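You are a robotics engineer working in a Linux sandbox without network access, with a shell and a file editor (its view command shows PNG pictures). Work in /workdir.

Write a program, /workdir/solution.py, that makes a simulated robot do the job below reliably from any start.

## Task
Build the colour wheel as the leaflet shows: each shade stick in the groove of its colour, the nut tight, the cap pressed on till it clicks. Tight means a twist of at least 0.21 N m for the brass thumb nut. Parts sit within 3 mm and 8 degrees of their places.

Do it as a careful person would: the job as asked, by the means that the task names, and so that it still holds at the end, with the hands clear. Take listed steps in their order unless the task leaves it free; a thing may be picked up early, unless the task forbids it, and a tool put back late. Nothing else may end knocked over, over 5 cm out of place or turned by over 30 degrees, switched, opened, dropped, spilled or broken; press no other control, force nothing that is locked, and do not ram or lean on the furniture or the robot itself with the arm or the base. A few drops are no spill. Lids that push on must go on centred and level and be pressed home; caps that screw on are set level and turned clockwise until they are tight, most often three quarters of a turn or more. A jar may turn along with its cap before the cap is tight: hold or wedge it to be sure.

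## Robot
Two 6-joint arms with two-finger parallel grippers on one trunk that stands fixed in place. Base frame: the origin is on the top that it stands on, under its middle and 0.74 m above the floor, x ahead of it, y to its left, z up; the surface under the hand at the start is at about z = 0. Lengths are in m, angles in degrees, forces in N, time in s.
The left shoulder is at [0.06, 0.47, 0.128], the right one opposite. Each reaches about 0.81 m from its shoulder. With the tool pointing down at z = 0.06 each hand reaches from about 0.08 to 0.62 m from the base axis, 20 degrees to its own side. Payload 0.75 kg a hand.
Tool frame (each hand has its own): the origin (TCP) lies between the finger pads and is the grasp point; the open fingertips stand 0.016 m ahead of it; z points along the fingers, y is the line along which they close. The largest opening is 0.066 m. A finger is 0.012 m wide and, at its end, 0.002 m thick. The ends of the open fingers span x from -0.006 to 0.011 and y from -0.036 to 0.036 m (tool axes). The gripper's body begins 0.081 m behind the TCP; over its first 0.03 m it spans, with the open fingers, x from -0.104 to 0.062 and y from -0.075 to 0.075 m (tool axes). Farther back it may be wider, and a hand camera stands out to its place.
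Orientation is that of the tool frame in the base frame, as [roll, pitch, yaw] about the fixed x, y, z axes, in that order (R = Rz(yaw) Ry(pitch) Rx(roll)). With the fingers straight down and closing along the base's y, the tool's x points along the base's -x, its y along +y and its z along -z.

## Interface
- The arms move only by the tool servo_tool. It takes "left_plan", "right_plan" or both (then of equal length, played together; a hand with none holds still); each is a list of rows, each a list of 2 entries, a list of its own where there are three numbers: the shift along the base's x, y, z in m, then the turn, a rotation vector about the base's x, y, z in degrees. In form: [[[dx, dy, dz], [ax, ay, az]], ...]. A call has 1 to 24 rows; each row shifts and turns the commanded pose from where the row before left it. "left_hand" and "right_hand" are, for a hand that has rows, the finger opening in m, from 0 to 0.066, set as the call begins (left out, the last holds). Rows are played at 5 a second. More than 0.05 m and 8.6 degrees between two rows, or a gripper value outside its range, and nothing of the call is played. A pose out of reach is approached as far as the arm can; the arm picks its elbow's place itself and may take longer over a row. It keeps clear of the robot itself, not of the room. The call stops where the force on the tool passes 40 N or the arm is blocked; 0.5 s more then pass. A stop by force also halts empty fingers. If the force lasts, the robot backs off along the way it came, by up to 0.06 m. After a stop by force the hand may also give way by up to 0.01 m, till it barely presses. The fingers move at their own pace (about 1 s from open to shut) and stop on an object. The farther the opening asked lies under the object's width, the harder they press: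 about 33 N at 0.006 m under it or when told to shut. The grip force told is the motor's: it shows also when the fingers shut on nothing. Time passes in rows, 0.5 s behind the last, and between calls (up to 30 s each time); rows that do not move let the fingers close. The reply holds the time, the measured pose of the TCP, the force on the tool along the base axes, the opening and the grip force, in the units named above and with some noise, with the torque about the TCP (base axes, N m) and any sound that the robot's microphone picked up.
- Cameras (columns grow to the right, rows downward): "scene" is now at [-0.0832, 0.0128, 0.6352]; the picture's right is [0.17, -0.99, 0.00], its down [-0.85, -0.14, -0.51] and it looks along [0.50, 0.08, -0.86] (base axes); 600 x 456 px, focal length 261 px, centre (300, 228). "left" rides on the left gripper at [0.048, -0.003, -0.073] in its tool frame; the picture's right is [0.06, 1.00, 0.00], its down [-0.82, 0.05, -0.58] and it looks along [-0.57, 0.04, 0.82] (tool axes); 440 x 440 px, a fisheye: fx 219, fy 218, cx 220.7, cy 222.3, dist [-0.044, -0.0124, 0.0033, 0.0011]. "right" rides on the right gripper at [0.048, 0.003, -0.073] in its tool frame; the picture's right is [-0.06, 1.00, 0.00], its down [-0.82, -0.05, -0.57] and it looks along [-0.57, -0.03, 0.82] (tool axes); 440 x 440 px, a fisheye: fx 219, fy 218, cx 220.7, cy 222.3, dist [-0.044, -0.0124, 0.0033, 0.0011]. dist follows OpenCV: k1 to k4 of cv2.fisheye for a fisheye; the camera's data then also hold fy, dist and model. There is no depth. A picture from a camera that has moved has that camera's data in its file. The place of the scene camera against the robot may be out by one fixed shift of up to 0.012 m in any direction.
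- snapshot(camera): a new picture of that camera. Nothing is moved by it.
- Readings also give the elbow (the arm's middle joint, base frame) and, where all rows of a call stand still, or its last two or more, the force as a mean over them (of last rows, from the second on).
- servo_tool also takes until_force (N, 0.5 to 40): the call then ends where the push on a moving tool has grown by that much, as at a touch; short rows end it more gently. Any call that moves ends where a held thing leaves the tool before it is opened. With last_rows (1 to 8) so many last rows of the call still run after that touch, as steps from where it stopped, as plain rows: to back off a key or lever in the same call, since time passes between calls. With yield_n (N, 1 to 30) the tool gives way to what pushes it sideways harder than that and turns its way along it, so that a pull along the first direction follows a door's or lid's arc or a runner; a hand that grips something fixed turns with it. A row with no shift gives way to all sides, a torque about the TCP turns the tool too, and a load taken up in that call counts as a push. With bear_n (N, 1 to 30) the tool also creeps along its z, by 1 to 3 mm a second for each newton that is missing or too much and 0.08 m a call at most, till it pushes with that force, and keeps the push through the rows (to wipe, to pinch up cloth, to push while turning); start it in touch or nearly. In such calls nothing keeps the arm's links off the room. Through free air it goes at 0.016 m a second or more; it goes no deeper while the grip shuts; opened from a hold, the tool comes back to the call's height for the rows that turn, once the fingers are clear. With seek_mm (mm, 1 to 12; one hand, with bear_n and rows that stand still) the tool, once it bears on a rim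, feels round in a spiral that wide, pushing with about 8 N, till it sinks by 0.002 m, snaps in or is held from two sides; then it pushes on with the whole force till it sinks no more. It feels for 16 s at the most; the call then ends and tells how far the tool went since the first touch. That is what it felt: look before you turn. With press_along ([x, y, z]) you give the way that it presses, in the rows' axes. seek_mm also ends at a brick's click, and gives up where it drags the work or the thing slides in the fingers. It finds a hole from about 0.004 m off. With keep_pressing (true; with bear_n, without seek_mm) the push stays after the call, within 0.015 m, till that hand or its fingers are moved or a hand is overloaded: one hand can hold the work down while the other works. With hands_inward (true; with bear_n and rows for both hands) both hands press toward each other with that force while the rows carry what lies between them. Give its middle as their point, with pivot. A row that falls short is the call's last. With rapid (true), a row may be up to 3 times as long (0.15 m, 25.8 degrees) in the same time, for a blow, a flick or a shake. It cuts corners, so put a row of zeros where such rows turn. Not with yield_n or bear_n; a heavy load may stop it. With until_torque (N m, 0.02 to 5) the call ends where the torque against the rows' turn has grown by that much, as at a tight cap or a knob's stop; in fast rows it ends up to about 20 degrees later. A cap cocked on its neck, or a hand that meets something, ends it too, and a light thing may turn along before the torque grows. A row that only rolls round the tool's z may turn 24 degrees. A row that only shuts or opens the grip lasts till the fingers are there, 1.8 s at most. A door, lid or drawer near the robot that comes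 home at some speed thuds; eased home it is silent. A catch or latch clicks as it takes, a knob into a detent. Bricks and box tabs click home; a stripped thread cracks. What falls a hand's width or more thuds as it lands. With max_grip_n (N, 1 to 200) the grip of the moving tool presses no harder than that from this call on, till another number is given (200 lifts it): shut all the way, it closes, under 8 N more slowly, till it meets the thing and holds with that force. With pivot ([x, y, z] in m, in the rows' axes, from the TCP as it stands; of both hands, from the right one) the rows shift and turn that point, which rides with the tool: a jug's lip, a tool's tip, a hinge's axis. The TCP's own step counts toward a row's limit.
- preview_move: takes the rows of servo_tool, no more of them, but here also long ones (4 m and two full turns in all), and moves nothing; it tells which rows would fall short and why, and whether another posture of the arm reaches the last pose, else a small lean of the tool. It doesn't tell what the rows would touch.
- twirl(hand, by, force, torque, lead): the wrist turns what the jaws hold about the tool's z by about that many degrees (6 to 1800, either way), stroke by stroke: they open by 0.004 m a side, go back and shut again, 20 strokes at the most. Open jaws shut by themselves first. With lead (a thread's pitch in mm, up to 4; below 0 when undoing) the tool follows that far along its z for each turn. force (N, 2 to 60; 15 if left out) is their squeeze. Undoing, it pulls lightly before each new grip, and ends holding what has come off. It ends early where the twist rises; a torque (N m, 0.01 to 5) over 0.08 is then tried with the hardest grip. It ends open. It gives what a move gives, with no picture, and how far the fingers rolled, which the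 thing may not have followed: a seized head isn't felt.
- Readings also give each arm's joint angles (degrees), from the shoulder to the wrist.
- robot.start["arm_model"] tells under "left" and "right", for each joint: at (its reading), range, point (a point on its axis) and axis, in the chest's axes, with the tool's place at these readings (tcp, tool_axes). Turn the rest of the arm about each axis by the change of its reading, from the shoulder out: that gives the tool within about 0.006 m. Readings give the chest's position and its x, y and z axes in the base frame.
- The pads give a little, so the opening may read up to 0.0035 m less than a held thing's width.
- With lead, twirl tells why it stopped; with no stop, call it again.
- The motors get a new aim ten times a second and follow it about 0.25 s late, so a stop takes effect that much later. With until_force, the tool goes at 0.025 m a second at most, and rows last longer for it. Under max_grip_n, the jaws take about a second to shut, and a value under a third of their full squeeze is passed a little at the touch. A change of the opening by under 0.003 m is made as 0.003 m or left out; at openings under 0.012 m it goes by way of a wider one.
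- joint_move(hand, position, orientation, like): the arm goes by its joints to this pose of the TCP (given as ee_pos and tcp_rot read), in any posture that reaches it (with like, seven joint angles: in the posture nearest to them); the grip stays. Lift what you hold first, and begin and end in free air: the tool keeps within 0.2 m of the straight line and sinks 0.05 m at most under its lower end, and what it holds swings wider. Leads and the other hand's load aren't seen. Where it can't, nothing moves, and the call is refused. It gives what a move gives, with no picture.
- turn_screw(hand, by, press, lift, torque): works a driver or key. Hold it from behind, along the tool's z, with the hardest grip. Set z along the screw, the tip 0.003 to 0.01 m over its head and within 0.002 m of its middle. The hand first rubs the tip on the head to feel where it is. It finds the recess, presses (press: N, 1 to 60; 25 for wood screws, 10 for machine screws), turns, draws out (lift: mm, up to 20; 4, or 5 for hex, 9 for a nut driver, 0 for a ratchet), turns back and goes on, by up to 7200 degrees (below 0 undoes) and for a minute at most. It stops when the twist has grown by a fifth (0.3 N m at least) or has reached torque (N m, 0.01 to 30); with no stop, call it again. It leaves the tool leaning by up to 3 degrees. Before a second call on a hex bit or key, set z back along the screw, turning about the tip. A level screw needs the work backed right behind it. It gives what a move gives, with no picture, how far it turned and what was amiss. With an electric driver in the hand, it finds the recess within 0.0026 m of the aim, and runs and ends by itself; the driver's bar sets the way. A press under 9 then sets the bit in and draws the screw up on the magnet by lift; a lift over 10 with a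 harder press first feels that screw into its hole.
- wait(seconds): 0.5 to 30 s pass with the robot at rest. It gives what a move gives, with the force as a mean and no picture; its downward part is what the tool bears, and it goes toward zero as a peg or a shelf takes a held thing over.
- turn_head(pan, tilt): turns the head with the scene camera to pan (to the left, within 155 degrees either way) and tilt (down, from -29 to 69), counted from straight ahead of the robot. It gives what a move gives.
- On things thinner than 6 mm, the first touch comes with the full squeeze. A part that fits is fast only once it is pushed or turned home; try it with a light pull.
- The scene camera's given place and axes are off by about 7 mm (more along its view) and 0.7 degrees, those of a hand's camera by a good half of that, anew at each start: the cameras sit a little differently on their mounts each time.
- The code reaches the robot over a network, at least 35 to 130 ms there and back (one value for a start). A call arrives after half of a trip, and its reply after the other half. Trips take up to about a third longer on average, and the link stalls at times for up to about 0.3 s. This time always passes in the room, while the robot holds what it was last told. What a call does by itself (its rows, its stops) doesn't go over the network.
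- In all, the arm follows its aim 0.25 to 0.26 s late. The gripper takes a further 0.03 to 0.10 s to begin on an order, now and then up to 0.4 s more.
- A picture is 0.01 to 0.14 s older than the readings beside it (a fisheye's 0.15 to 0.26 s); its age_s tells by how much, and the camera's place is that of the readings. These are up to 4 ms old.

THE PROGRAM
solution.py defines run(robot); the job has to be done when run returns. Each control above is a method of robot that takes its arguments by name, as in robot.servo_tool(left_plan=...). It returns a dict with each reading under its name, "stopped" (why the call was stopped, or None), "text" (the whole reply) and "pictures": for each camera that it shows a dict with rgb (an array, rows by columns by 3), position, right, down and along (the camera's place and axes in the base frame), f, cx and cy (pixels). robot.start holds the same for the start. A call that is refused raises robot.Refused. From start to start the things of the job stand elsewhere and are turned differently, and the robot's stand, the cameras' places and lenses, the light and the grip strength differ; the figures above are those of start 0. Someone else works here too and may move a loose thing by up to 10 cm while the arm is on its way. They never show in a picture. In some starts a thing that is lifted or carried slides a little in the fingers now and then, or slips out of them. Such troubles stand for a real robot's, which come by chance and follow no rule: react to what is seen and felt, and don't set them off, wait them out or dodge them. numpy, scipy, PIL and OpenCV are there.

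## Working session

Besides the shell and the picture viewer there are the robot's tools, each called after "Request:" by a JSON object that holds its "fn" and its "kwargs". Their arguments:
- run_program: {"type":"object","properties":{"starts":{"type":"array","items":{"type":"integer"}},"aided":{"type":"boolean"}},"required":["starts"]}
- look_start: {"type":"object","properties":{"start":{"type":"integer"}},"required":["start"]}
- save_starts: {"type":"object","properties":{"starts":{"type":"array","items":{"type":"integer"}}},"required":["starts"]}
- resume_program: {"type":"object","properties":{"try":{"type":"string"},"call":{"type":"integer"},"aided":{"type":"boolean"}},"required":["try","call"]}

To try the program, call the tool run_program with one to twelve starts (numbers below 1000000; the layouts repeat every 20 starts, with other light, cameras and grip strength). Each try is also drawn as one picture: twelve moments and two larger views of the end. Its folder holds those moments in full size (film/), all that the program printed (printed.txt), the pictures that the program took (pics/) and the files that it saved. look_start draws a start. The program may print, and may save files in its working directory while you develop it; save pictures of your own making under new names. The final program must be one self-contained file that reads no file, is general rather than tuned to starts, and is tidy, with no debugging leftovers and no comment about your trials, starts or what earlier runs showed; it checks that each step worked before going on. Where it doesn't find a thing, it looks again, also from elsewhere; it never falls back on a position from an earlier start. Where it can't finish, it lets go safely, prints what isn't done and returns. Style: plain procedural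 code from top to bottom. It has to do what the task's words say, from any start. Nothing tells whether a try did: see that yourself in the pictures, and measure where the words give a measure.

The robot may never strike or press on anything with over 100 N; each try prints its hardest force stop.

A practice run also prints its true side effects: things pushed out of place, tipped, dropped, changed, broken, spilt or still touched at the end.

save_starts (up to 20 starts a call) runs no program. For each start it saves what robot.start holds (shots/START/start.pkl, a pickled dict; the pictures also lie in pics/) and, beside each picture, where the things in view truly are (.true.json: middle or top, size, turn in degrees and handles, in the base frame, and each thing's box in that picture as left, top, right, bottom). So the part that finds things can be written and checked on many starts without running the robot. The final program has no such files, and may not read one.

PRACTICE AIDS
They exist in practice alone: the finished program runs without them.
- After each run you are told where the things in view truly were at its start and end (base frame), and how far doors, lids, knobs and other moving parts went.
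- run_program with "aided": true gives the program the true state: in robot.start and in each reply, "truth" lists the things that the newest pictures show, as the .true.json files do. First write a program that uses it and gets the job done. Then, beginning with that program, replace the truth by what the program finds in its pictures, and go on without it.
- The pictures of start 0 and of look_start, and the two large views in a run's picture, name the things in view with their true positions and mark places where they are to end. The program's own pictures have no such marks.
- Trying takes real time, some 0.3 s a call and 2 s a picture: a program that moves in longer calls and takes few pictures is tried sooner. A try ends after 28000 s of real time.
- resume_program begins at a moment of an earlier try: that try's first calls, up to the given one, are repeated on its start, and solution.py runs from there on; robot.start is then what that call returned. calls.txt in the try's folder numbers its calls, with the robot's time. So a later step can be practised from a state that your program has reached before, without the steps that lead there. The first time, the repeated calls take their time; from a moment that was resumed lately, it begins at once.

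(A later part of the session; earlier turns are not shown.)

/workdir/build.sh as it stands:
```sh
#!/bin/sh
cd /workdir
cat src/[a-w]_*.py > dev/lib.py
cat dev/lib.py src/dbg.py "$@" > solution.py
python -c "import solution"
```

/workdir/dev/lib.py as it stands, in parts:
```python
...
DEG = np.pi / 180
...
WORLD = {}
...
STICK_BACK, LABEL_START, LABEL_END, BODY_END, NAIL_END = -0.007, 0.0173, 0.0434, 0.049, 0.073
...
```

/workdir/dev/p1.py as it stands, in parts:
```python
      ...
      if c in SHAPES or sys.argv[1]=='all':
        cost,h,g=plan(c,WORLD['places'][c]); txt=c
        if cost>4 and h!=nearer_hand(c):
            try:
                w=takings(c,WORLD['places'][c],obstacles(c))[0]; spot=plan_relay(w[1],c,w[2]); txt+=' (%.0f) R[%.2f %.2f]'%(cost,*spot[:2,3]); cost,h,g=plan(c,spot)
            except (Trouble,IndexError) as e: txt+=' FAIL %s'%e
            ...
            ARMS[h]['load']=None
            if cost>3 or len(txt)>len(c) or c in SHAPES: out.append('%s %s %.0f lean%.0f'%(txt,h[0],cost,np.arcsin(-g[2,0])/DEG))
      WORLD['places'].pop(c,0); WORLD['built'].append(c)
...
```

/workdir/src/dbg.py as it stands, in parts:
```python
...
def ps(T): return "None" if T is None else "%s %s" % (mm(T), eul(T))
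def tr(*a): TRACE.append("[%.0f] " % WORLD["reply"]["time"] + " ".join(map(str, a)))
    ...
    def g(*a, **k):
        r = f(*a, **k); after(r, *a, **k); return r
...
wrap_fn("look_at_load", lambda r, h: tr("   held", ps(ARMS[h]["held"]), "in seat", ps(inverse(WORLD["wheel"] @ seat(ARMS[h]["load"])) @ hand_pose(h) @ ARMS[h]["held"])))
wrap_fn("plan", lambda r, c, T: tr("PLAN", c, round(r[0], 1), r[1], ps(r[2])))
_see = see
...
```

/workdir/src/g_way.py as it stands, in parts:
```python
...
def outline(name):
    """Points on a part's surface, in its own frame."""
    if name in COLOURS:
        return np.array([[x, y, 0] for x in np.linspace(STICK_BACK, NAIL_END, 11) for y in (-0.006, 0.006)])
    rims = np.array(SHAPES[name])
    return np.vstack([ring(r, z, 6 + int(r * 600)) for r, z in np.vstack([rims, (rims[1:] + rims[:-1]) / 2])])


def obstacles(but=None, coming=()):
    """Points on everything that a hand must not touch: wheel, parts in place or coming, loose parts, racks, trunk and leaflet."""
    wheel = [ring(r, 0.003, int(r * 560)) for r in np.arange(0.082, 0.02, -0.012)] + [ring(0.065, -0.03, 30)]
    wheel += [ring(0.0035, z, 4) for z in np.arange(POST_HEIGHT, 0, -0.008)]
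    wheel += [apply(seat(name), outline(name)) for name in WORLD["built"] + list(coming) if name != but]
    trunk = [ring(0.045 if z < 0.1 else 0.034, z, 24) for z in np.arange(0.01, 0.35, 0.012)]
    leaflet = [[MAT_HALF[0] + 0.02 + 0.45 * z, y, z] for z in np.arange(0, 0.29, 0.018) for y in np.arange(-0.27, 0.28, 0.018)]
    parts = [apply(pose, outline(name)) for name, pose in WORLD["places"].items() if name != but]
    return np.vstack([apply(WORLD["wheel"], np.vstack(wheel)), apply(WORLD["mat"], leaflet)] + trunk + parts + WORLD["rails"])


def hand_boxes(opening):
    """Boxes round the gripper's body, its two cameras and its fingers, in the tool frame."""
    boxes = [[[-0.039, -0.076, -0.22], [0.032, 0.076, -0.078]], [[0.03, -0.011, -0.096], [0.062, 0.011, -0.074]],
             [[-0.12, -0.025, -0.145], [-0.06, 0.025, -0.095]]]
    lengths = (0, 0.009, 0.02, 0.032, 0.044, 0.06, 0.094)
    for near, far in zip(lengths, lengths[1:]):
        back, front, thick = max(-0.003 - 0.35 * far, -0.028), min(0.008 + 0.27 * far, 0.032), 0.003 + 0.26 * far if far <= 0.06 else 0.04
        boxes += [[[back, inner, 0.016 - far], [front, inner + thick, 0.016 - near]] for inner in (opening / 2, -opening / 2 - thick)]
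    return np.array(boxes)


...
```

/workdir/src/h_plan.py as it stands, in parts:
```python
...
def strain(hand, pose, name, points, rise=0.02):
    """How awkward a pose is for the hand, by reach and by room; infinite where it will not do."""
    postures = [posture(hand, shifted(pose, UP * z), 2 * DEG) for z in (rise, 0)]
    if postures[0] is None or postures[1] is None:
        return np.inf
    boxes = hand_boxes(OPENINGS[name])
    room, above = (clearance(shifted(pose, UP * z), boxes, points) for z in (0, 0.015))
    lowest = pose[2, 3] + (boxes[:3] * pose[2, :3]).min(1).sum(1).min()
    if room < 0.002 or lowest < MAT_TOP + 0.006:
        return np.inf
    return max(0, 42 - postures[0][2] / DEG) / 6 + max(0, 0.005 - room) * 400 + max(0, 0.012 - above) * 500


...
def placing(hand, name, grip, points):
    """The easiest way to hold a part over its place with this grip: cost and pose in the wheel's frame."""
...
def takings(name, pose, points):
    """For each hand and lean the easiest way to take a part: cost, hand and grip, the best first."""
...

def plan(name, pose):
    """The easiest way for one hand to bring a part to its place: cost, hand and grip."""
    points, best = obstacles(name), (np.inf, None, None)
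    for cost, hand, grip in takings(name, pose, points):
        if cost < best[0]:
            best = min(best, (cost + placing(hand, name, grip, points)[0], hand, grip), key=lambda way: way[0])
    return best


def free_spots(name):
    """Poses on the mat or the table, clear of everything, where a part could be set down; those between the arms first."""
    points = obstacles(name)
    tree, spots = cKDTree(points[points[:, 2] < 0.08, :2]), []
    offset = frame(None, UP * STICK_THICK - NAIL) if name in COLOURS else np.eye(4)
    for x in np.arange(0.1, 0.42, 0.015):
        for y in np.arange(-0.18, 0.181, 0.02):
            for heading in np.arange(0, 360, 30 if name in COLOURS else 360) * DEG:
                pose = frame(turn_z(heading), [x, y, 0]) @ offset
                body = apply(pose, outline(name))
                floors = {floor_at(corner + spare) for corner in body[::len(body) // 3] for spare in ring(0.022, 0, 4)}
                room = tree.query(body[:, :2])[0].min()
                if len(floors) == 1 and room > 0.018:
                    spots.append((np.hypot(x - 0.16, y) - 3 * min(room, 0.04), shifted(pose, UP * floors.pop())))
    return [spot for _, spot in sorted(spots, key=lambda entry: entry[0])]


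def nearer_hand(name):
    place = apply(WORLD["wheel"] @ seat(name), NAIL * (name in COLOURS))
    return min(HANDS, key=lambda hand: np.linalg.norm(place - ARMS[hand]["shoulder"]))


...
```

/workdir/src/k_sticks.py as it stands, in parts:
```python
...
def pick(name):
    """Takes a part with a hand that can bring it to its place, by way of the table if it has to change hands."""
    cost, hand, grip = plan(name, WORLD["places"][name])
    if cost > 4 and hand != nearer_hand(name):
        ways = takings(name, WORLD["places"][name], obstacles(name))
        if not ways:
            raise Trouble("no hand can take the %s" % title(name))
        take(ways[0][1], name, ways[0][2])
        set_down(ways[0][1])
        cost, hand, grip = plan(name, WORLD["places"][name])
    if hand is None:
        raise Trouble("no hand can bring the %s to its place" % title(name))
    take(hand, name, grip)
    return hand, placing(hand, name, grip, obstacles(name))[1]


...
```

```bash
cd /workdir; python - <<'E'
s=open('src/g_way.py').read()
s=s.replace("0.003 + 0.26 * far if far <= 0.06 else 0.04","0.002 + 0.23 * far if far <= 0.06 else 0.04")
s=s.replace("MAT_HALF[0] + 0.02 + 0.45 * z","MAT_HALF[0] + 0.027 + 0.45 * z")
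s=s.replace("return np.array([[x, y, 0] for x in np.linspace(STICK_BACK, NAIL_END, 11) for y in (-0.006, 0.006)])",
 "return np.array([[x, y, 0] for x in np.linspace(STICK_BACK, NAIL_END - 0.003, 11) for y in (-0.006, 0.006)] + [[NAIL_END, 0, 0]])")
open('src/g_way.py','w').write(s)
s=open('src/h_plan.py').read()
s=s.replace("max(0, 0.012 - above) * 500","max(0, 0.012 - above) * 300")
a=s.index('def plan(name'); b=s.index('def free_spots')
s=s[:a]+'''def plan(name, pose, coming=()):
    """The easiest way for one hand to bring a part to its place: whole cost, cost of placing it, hand and grip."""
    points, best = obstacles(name, coming), (np.inf, np.inf, None, None)
    for cost, hand, grip in takings(name, pose, points):
        if cost < best[0]:
            more = placing(hand, name, grip, points)[0]
            best = min(best, (cost + more, more, hand, grip), key=lambda way: way[0])
    return best


'''+s[b:]
open('src/h_plan.py','w').write(s)
s=open('src/k_sticks.py').read()
s=s.replace('''    cost, hand, grip = plan(name, WORLD["places"][name])
    if cost > 4 and hand != nearer_hand(name):''','''    _, cost, hand, grip = plan(name, WORLD["places"][name])
    if cost > 3 and hand != nearer_hand(name):''').replace('''        cost, hand, grip = plan(name, WORLD["places"][name])''','''        _, _, hand, grip = plan(name, WORLD["places"][name])''')
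open('src/k_sticks.py','w').write(s)
s=open('src/dbg.py').read()
s=s.replace('''lambda r, c, T: tr("PLAN", c, round(r[0], 1), r[1], ps(r[2]))''','''lambda r, c, *a: tr("PLAN", c, round(r[0], 1), round(r[1], 1), r[2], ps(r[3]))''')
open('src/dbg.py','w').write(s)
s=open('dev/p1.py').read()
s=s.replace("cost,h,g=plan(c,WORLD['places'][c]); txt=c\n        if cost>4","cost,pc,h,g=plan(c,WORLD['places'][c]); txt=c\n        if pc>3").replace("cost,h,g=plan(c,spot)","cost,pc,h,g=plan(c,spot)")
s=s.replace("out.append('%s %s %.0f lean%.0f'%(txt,h[0],cost,np.arcsin(-g[2,0])/DEG))","out.append('%s %s %.0f/%.0f L%.0f'%(txt,h[0],cost,pc,np.arcsin(-g[2,0])/DEG))")
open('dev/p1.py','w').write(s)
E
./build.sh; cd dev; python p1.py all 0 1 2 3 4 5 6 7 8 9 > /tmp/o1 & python p1.py all 10 11 12 13 14 15 16 17 18 19; wait; cat /tmp/o1
```

```text
10 4 white (4) R[0.09 0.09] r 0/0 L-0 | cover l 0/0 L10 | sleeve l 1/0 L10 | washer r 0/0 L-0 | nut r 0/0 L-0 | cap r 0/0 L-0
11 7 red l 7/5 L-0 | pink r 5/5 L7 | black (5) R[0.05 0.13] l 6/6 L-0 | grey (7) R[0.34 0.06] l 6/6 L-0 | cover l 0/0 L-0 | sleeve r 0/0 L-0 | washer r 0/0 L-0 | nut l 0/0 L-0 | cap l 1/0 L-0
12 6 yellow (inf) R[0.10 -0.00] r 0/0 L-0 | brown (4) R[0.10 -0.00] l 4/4 L-0 | grey (inf) R[0.10 -0.00] l 0/0 L-0 | cover l 0/0 L10 | sleeve r 2/0 L20 | washer r 3/0 L10 | nut l 0/0 L10 | cap l 1/0 L10
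13 4 cover l 0/0 L-0 | sleeve r 0/0 L-0 | washer r 3/0 L-0 | nut r 0/0 L-0 | cap l 0/0 L-0
14 6 yellow (10) R[0.09 -0.03] r 0/0 L-0 | teal (3) R[0.09 -0.03] r 0/0 L-0 | grey (3) R[0.09 -0.03] l 0/0 L-0 | cover l 0/0 L10 | sleeve r 9/0 L-55 | washer r 3/0 L-10 | nut r 0/0 L-0 | cap l 0/0 L10
15 6 yellow (6) R[0.09 -0.03] r 0/0 L-0 | grey (3) R[0.09 -0.03] l 0/0 L-0 | cover l 0/0 L10 | sleeve r 0/0 L10 | washer r 3/0 L-0 | nut l 0/0 L10 | cap l 0/0 L10
16 4 cover l 0/0 L-0 | sleeve r 0/0 L-0 | washer r 3/0 L-0 | nut l 0/0 L-0 | cap r 1/0 L10
17 6 yellow (4) R[0.09 -0.03] r 0/0 L-0 | grey (9) R[0.09 -0.03] l 0/0 L-0 | cover l 0/0 L10 | sleeve r 1/0 L10 | washer r 3/0 L10 | nut l 0/0 L-0 | cap l 0/0 L-0
18 6 yellow (3) R[0.11 0.09] r 0/0 L-0 | teal (3) R[0.11 0.09] r 0/0 L-0 | black l 11/9 L-0 | cover r 1/0 L20 | sleeve r 0/0 L-0 | washer r 0/0 L-0 | nut r 0/0 L10 | cap r 0/0 L-0
19 6 yellow (inf) R[0.19 0.09] r 0/0 L-0 | teal (4) R[0.19 0.09] r 4/4 L-0 | cover l 0/0 L10 | sleeve r 0/0 L-0 | washer r 3/0 L-0 | nut l 1/0 L10 | cap r 0/0 L-0
0 6 yellow (5) R[0.11 -0.03] r 0/0 L-0 | grey (9) R[0.11 0.07] l 0/0 L-0 | cover l 0/0 L10 | sleeve r 0/0 L10 | washer r 3/0 L10 | nut l 1/0 L10 | cap l 0/0 L10
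1 7 red (4) R[0.10 -0.00] r 5/3 L6 | yellow (inf) R[0.10 -0.00] r 0/0 L-0 | grey (inf) R[0.10 -0.00] l 0/0 L-0 | cover l 0/0 L10 | sleeve r 0/0 L10 | washer r 3/0 L10 | nut r 0/0 L10 | cap l 0/0 L10
2 6 red (4) R[0.10 -0.00] r 5/3 L6 | yellow (inf) R[0.10 -0.00] r 0/0 L-0 | grey (inf) R[0.10 -0.00] l 0/0 L-0 | cover l 0/0 L10 | sleeve r 1/0 L10 | washer r 3/0 L10 | nut l 0/0 L10 | cap l 0/0 L10
3 5 yellow l 10/10 L7 | black (3) R[0.16 0.14] r 0/0 L-0 | cover l 0/0 L10 | sleeve r 0/0 L-0 | washer r 5/0 L20 | nut l 1/0 L10 | cap r 0/0 L-0
4 5 orange (8) R[0.09 -0.09] l 0/0 L-0 | white l 6/6 L7 | cover l 0/0 L-0 | sleeve l 0/0 L-0 | washer r 1/0 L10 | nut l 0/0 L-0 | cap r 0/0 L10
5 9 red (13) R[0.10 -0.00] r 1/1 L-0 | yellow (inf) R[0.10 -0.00] r 0/0 L-0 | teal (14) R[0.10 -0.00] r 1/1 L-0 | white (6) R[0.10 -0.00] r 3/1 L6 | cover l 2/0 L20 | sleeve r 0/0 L-0 | washer r 3/0 L-0 | nut r 0/0 L-0 | cap r 0/0 L-0
6 5 yellow FAIL there is no room to set the yellow stick down NONE | teal FAIL there is no room to set the teal stick down l 4/4 L7 | cover l 0/0 L10 | sleeve r 11/0 L-65 | washer r 3/0 L-0 | nut r 0/0 L-0 | cap l 8/1 L-40
7 6 red l 4/4 L7 | yellow l 7/5 L-0 | white (6) R[0.32 0.01] r 5/5 L-0 | cover l 0/0 L-0 | sleeve r 0/0 L-0 | washer r 0/0 L-0 | nut l 0/0 L-0 | cap r 0/0 L-0
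8 6 yellow (9) R[0.09 -0.03] r 0/0 L-0 | grey (3) R[0.09 -0.03] l 0/0 L-0 | cover l 0/0 L10 | sleeve r 1/0 L10 | washer r 3/0 L-0 | nut l 0/0 L10 | cap r 0/0 L-0
9 9 red (13) R[0.10 -0.00] r 1/1 L-0 | yellow (inf) R[0.10 -0.00] r 0/0 L-0 | teal (14) R[0.10 -0.00] r 1/1 L-0 | white (6) R[0.10 -0.00] r 3/1 L6 | cover l 2/0 L20 | sleeve r 0/0 L-0 | washer r 3/0 L-0 | nut r 0/0 L-0 | cap r 0/0 L-0
```

```bash
cd /workdir; ls; wc -l src/*.py; cat build.sh; cat src/a_geom.py src/b_arm.py
```

```text
build.sh
dev
pics
runs
shots
show.py
solution.py
src
start0
   88 src/a_geom.py
  204 src/b_arm.py
  156 src/c_cam.py
  118 src/d_wheel.py
   57 src/dbg.py
   80 src/e_stick.py
  131 src/f_round.py
  122 src/g_way.py
  130 src/h_plan.py
  113 src/i_find.py
   75 src/j_ready.py
  187 src/k_sticks.py
   43 src/x1.py
   69 src/x2.py
   53 src/x3.py
   22 src/x4.py
   31 src/x5.py
   20 src/x6.py
   24 src/xc.py
 1723 total
#!/bin/sh
cd /workdir
cat src/[a-w]_*.py > dev/lib.py
cat dev/lib.py src/dbg.py "$@" > solution.py
python -c "import solution"
"""Builds the colour wheel: twelve shade sticks, cover, sleeve, washer, nut and cap."""
import cv2
import numpy as np
from scipy.ndimage import map_coordinates
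from scipy.optimize import least_squares
from scipy.spatial import cKDTree
from scipy.spatial.transform import Rotation

HANDS = ("left", "right")
UP = np.array([0.0, 0.0, 1.0])
DEG = np.pi / 180


class Trouble(Exception):
    """A step that cannot be finished."""


# ---------------------------------------------------------------- geometry

def unit(v):
    v = np.asarray(v, float)
    return v / (np.linalg.norm(v, axis=-1, keepdims=True) + 1e-12)


def rotation(vector):
    return cv2.Rodrigues(np.asarray(vector, float))[0]


def turn_z(angle):
    return rotation([0, 0, angle])


def frame(axes=None, origin=(0, 0, 0)):
    pose = np.eye(4)
    if axes is not None:
        pose[:3, :3] = axes
    pose[:3, 3] = origin
    return pose


def inverse(pose):
    return frame(pose[:3, :3].T, -pose[:3, :3].T @ pose[:3, 3])


def apply(pose, points):
    return np.asarray(points, float) @ pose[:3, :3].T + pose[:3, 3]


def nudge(v):
    """The pose of a small shift v[:3] and turn v[3:]."""
    return frame(rotation(v[3:]), v[:3])


def shifted(pose, shift):
    return frame(pose[:3, :3], pose[:3, 3] + shift)


def gap(to, start):
    """Shift and rotation vector, in base axes, that lead from one pose to another."""
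    turn = to[:3, :3] @ start[:3, :3].T
    sine = 0.5 * np.array([turn[2, 1] - turn[1, 2], turn[0, 2] - turn[2, 0], turn[1, 0] - turn[0, 1]])
    size, cosine = np.linalg.norm(sine), 0.5 * (np.trace(turn) - 1)
    if cosine < -0.9:
        return np.r_[to[:3, 3] - start[:3, 3], Rotation.from_matrix(turn).as_rotvec()]
    return np.r_[to[:3, 3] - start[:3, 3], sine * (np.arctan2(size, cosine) / size if size > 1e-12 else 1)]


def wrap(angle):
    return (angle + np.pi) % (2 * np.pi) - np.pi


def bearing(v):
    return np.arctan2(v[1], v[0])


def level(angle):
    return np.array([np.cos(angle), np.sin(angle), 0.0])


def ring(radius, height, count):
    angles = np.arange(count) * 2 * np.pi / count
    return np.c_[radius * np.cos(angles), radius * np.sin(angles), np.full(count, height)]


def tool_axes(heading, lean=0.0):
    """Fingers down, the camera looking towards heading; lean tips the fingers that way too."""
    return turn_z(heading) @ rotation([0, -lean, 0]) @ np.diag([-1.0, 1.0, -1.0])


# ---------------------------------------------------------------- arms

JOINTS = [0, 1, 3, 4, 5, 6]
JOINT_LOW = np.array([-170, -95, 25, -100, 14, -172]) * DEG
JOINT_HIGH = np.array([170, 66, 150, 100, 121, 172]) * DEG
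ARMS = {}
WORLD = {}


def set_up(robot):
    """Notes each arm's geometry; joint offsets and camera mounts are calibrated later."""
    start = robot.start
    WORLD.clear()
    WORLD.update(robot=robot, reply=start, views=[], places={}, built=[], rails=[])
    chest = frame(np.array(start["chest axes"]).T, start["chest position"])
    for hand in HANDS:
        model = start["arm_model"][hand]
        tcp = chest @ frame(Rotation.from_matrix(np.array(model["tool_axes"]).T).as_matrix(), model["tcp"])
        mount = inverse(tcp) @ camera_pose(start["pictures"][hand])
        ARMS[hand] = arm = dict(
            axes=unit(np.array(model["axis"])[JOINTS] @ chest[:3, :3].T),
            points=apply(chest, np.array(model["point"])[JOINTS]),
            zero=np.array(model["at"])[JOINTS] * DEG, tcp=tcp, aim=tcp.copy(),
            told_mount=mount, mount=mount.copy(), offsets=np.zeros(6), sag=np.zeros(6), drag=np.zeros(6), load=None, held=np.eye(4))
        arm["q"] = arm["zero"].copy()
        arm["shoulder"] = arm["points"][1]


def forward(hand, q):
    """Pose of the TCP at joint angles q, and its Jacobian."""
    arm = ARMS[hand]
    turn, shift = np.eye(3), np.zeros(3)
    axes, points = np.empty((6, 3)), np.empty((6, 3))
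    for j in range(6):
        axes[j], points[j] = turn @ arm["axes"][j], turn @ arm["points"][j] + shift
        turn = turn @ rotation(arm["axes"][j] * (q[j] - arm["zero"][j]))
        shift = points[j] - turn @ arm["points"][j]
    pose = frame(turn, shift) @ arm["tcp"]
    return pose, np.vstack([np.cross(axes, pose[:3, 3] - points).T, axes.T])


def solve(hand, pose, seed):
    """Joint angles near seed that give the pose, or None."""
    q = np.array(seed, float)
    for _ in range(25):
        here, jacobian = forward(hand, q)
        error = gap(pose, here)
        if np.abs(error).max() < 1e-6:
            return q
        step = np.linalg.solve(jacobian.T @ jacobian + 1e-7 * np.eye(6), jacobian.T @ error)
        q += step / max(1, np.abs(step).max() / 0.5)
    return None


def posture(hand, pose, margin=0.0):
    """Motor angles that truly bring the TCP to the pose, elbow up, or None if out of range."""
    arm = ARMS[hand]
    wrist = pose[:3, 3] - 0.2 * pose[:3, 2] - arm["shoulder"]
    if np.linalg.norm(wrist) > 0.602:
        return None
    side = arm["axes"][0, 2]
    seed = np.array([side * bearing(wrist), 0.3, 1.3, 0, 1.3, side * wrap(bearing(wrist) - bearing(pose[:3, 1]) + np.pi / 2)])
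    q = solve(hand, pose, seed)
    if q is None:
        return None
    q = wrap(q - arm["offsets"])
    return q if np.all(q > JOINT_LOW + margin) and np.all(q < JOINT_HIGH - margin) else None


def hand_pose(hand):
    arm = ARMS[hand]
    return forward(hand, arm["q"] + arm["offsets"])[0]


def lag(hand, q, way):
    """How far each joint trails its aim, through weight and friction, when it runs this way."""
    reach = 0.306 * np.sin(q[1] + 0.197) + 0.3 * np.sin(q[1] + q[2])
    middle = np.array([0, 0.15 - 3.2 * reach, -0.4, 0, 0, 0])
    friction = np.array([0.15, 0.28 + 2.0 * reach, 0.53, 0.16, 0.27, 0.22])
    return (middle + friction * way) * DEG + ARMS[hand]["sag"] + ARMS[hand]["drag"] * way


def note(reply):
    """Takes in the readings of a reply."""
    WORLD["reply"] = reply
    for hand in HANDS:
        arm = ARMS[hand]
        told = np.array(reply[hand + "_joint angles"])[JOINTS] * DEG
        axes = Rotation.from_euler("xyz", reply[hand + "_tcp_rot"], degrees=True).as_matrix()
        q = solve(hand, frame(axes, reply[hand + "_ee_pos"]), told)
        arm["q"] = told if q is None or np.abs(q - told).max() > DEG else q
    return reply


def reading(hand, name):
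    return np.array(WORLD["reply"][hand + "_" + name])


def play(hand, aims, opening=None, rest=0, **options):
    """Sends the aim through these poses; returns the last reply. A stop that was not asked for is trouble."""
    arm = ARMS[hand]
    rows, last = [], arm["aim"]
    for aim in aims:
        step = gap(aim, last)
        parts = int(max(np.linalg.norm(step[:3]) / 0.049, np.linalg.norm(step[3:]) / (8.5 * DEG))) + 1
        rows += [[(step[:3] / parts).tolist(), (step[3:] / parts / DEG).tolist()]] * parts
        last = aim
    rows += [[[0, 0, 0], [0, 0, 0]]] * rest
    if opening is not None:
        options[hand + "_hand"] = float(opening)
    arm["aim"] = last
    for first in range(0, len(rows), 24):
        reply = note(WORLD["robot"].servo_tool(**{hand + "_plan": rows[first:first + 24]}, **options))
        options.pop(hand + "_hand", None)
        if reply["stopped"] or "out of reach" in reply["text"]:
            arm["aim"] = forward(hand, arm["q"])[0]
            if not {"until_force", "until_torque", "bear_n"} & set(options):
                raise Trouble(reply["stopped"] or "the %s arm fell short" % hand)
            break
    return reply


def line(hand, q, goal, pace=0.03, bow=0.0):
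    """Motor angles along the way from posture q to a pose; bow bends the way to its left."""
    offsets = ARMS[hand]["offsets"]
    start = forward(hand, q + offsets)[0]
    way = gap(goal, start)
    end = solve(hand, goal, q + offsets) if np.linalg.norm(way[3:]) < 20 * DEG and np.linalg.norm(way[:3]) < 0.05 else None
    end = posture(hand, goal) if end is None else end - offsets
    if end is None or np.any(end < JOINT_LOW - [0, 0, 8 * DEG, 0, 0, 0] - 2 * DEG) or np.any(end > JOINT_HIGH + 2 * DEG):
        raise Trouble("a pose is out of the %s arm's reach" % hand)
    swing = max(np.linalg.norm(way[3:]), abs(end[5] - q[5] - end[0] + q[0]), np.abs(end - q).max() / 1.5)
    count = int(max((np.linalg.norm(way[:3]) + 2 * abs(bow)) / pace, swing / (8 * DEG))) + 1
    path = []
    for share in np.arange(1, count) / count:
        between = q + share * (end - q) + offsets
        place = start[:3, 3] + share * way[:3] + 4 * share * (1 - share) * bow * unit(np.cross(UP, way[:3]))
        exact = solve(hand, frame(forward(hand, between)[0][:3, :3], place), between)
        path.append((between if exact is None or exact[2] < 20 * DEG else exact) - offsets)
    return path + [end]


def running(q, before):
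    """The way that each joint runs between two postures, 0 for one that stands."""
    return np.sign(q - before) * (np.abs(q - before) > 0.04 * DEG)


def follow(hand, path, **options):
    """Runs through these motor angles, taking up the slack first and leading each joint by its friction."""
    path = [ARMS[hand]["q"]] + path
    ways = [running(q, before) for before, q in zip(path, path[1:])]
    return play(hand, [forward(hand, q + lag(hand, q, way))[0] for q, way in zip(path, ways[:1] + ways)], **options)


def move(hand, goal, pace=0.03, **options):
    """Moves the TCP along a straight line to a true pose."""
    return follow(hand, line(hand, ARMS[hand]["q"], goal, pace), rest=2, **options)


def step(hand, goal):
    """A short and exact move by the joints; its miss corrects the model of their sag and friction."""
    arm = ARMS[hand]
    q = line(hand, arm["q"], goal)[-1]
    way = running(q, arm["q"])
    aim = forward(hand, q + lag(hand, q, way))[0]
    try:
        reply = note(WORLD["robot"].joint_move(hand=hand, position=aim[:3, 3].tolist(), like=(np.insert(q, 2, 0) / DEG).tolist(),
                                               orientation=Rotation.from_matrix(aim[:3, :3]).as_euler("xyz", degrees=True).tolist()))
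    except WORLD["robot"].Refused:
        return move(hand, goal, 0.01)
    arm["aim"] = forward(hand, arm["q"])[0] if reply["stopped"] else aim
    if reply["stopped"]:
        raise Trouble(reply["stopped"])
    reply = note(WORLD["robot"].wait(seconds=0.5))
    if np.linalg.norm(gap(goal, hand_pose(hand))[:3]) < 0.005:
        miss = 0.12 * np.clip(q - arm["q"], -0.5 * DEG, 0.5 * DEG)
        arm.update(sag=arm["sag"] + miss * np.abs(way), drag=arm["drag"] + miss * way)
    return reply


def settle(hand, goal, sideways=0.0006):
    """Comes down to the goal from just above it, again and again until the load stands on the spot."""
    held = ARMS[hand]["held"]
    for attempt in range(7):
        if attempt:
            step(hand, shifted(goal, UP * 0.005))
        step(hand, goal)
        error = gap(goal @ held, hand_pose(hand) @ held)
        if np.hypot(*error[:2]) < sideways * (1 + 0.12 * attempt) and abs(error[2]) < 0.0015:
            return


def lower(hand, goal):
    """Steps down to the goal, and a little further if the arm stops short of it."""
    step(hand, goal)
    short = hand_pose(hand)[2, 3] - goal[2, 3]
    if short > 0.0015:
        step(hand, shifted(goal, -UP * min(short / 2, 0.002)))


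def set_fingers(hand, opening, **options):
    play(hand, [], opening, rest=2, **options)
    return float(reading(hand, "gripper_width"))
```

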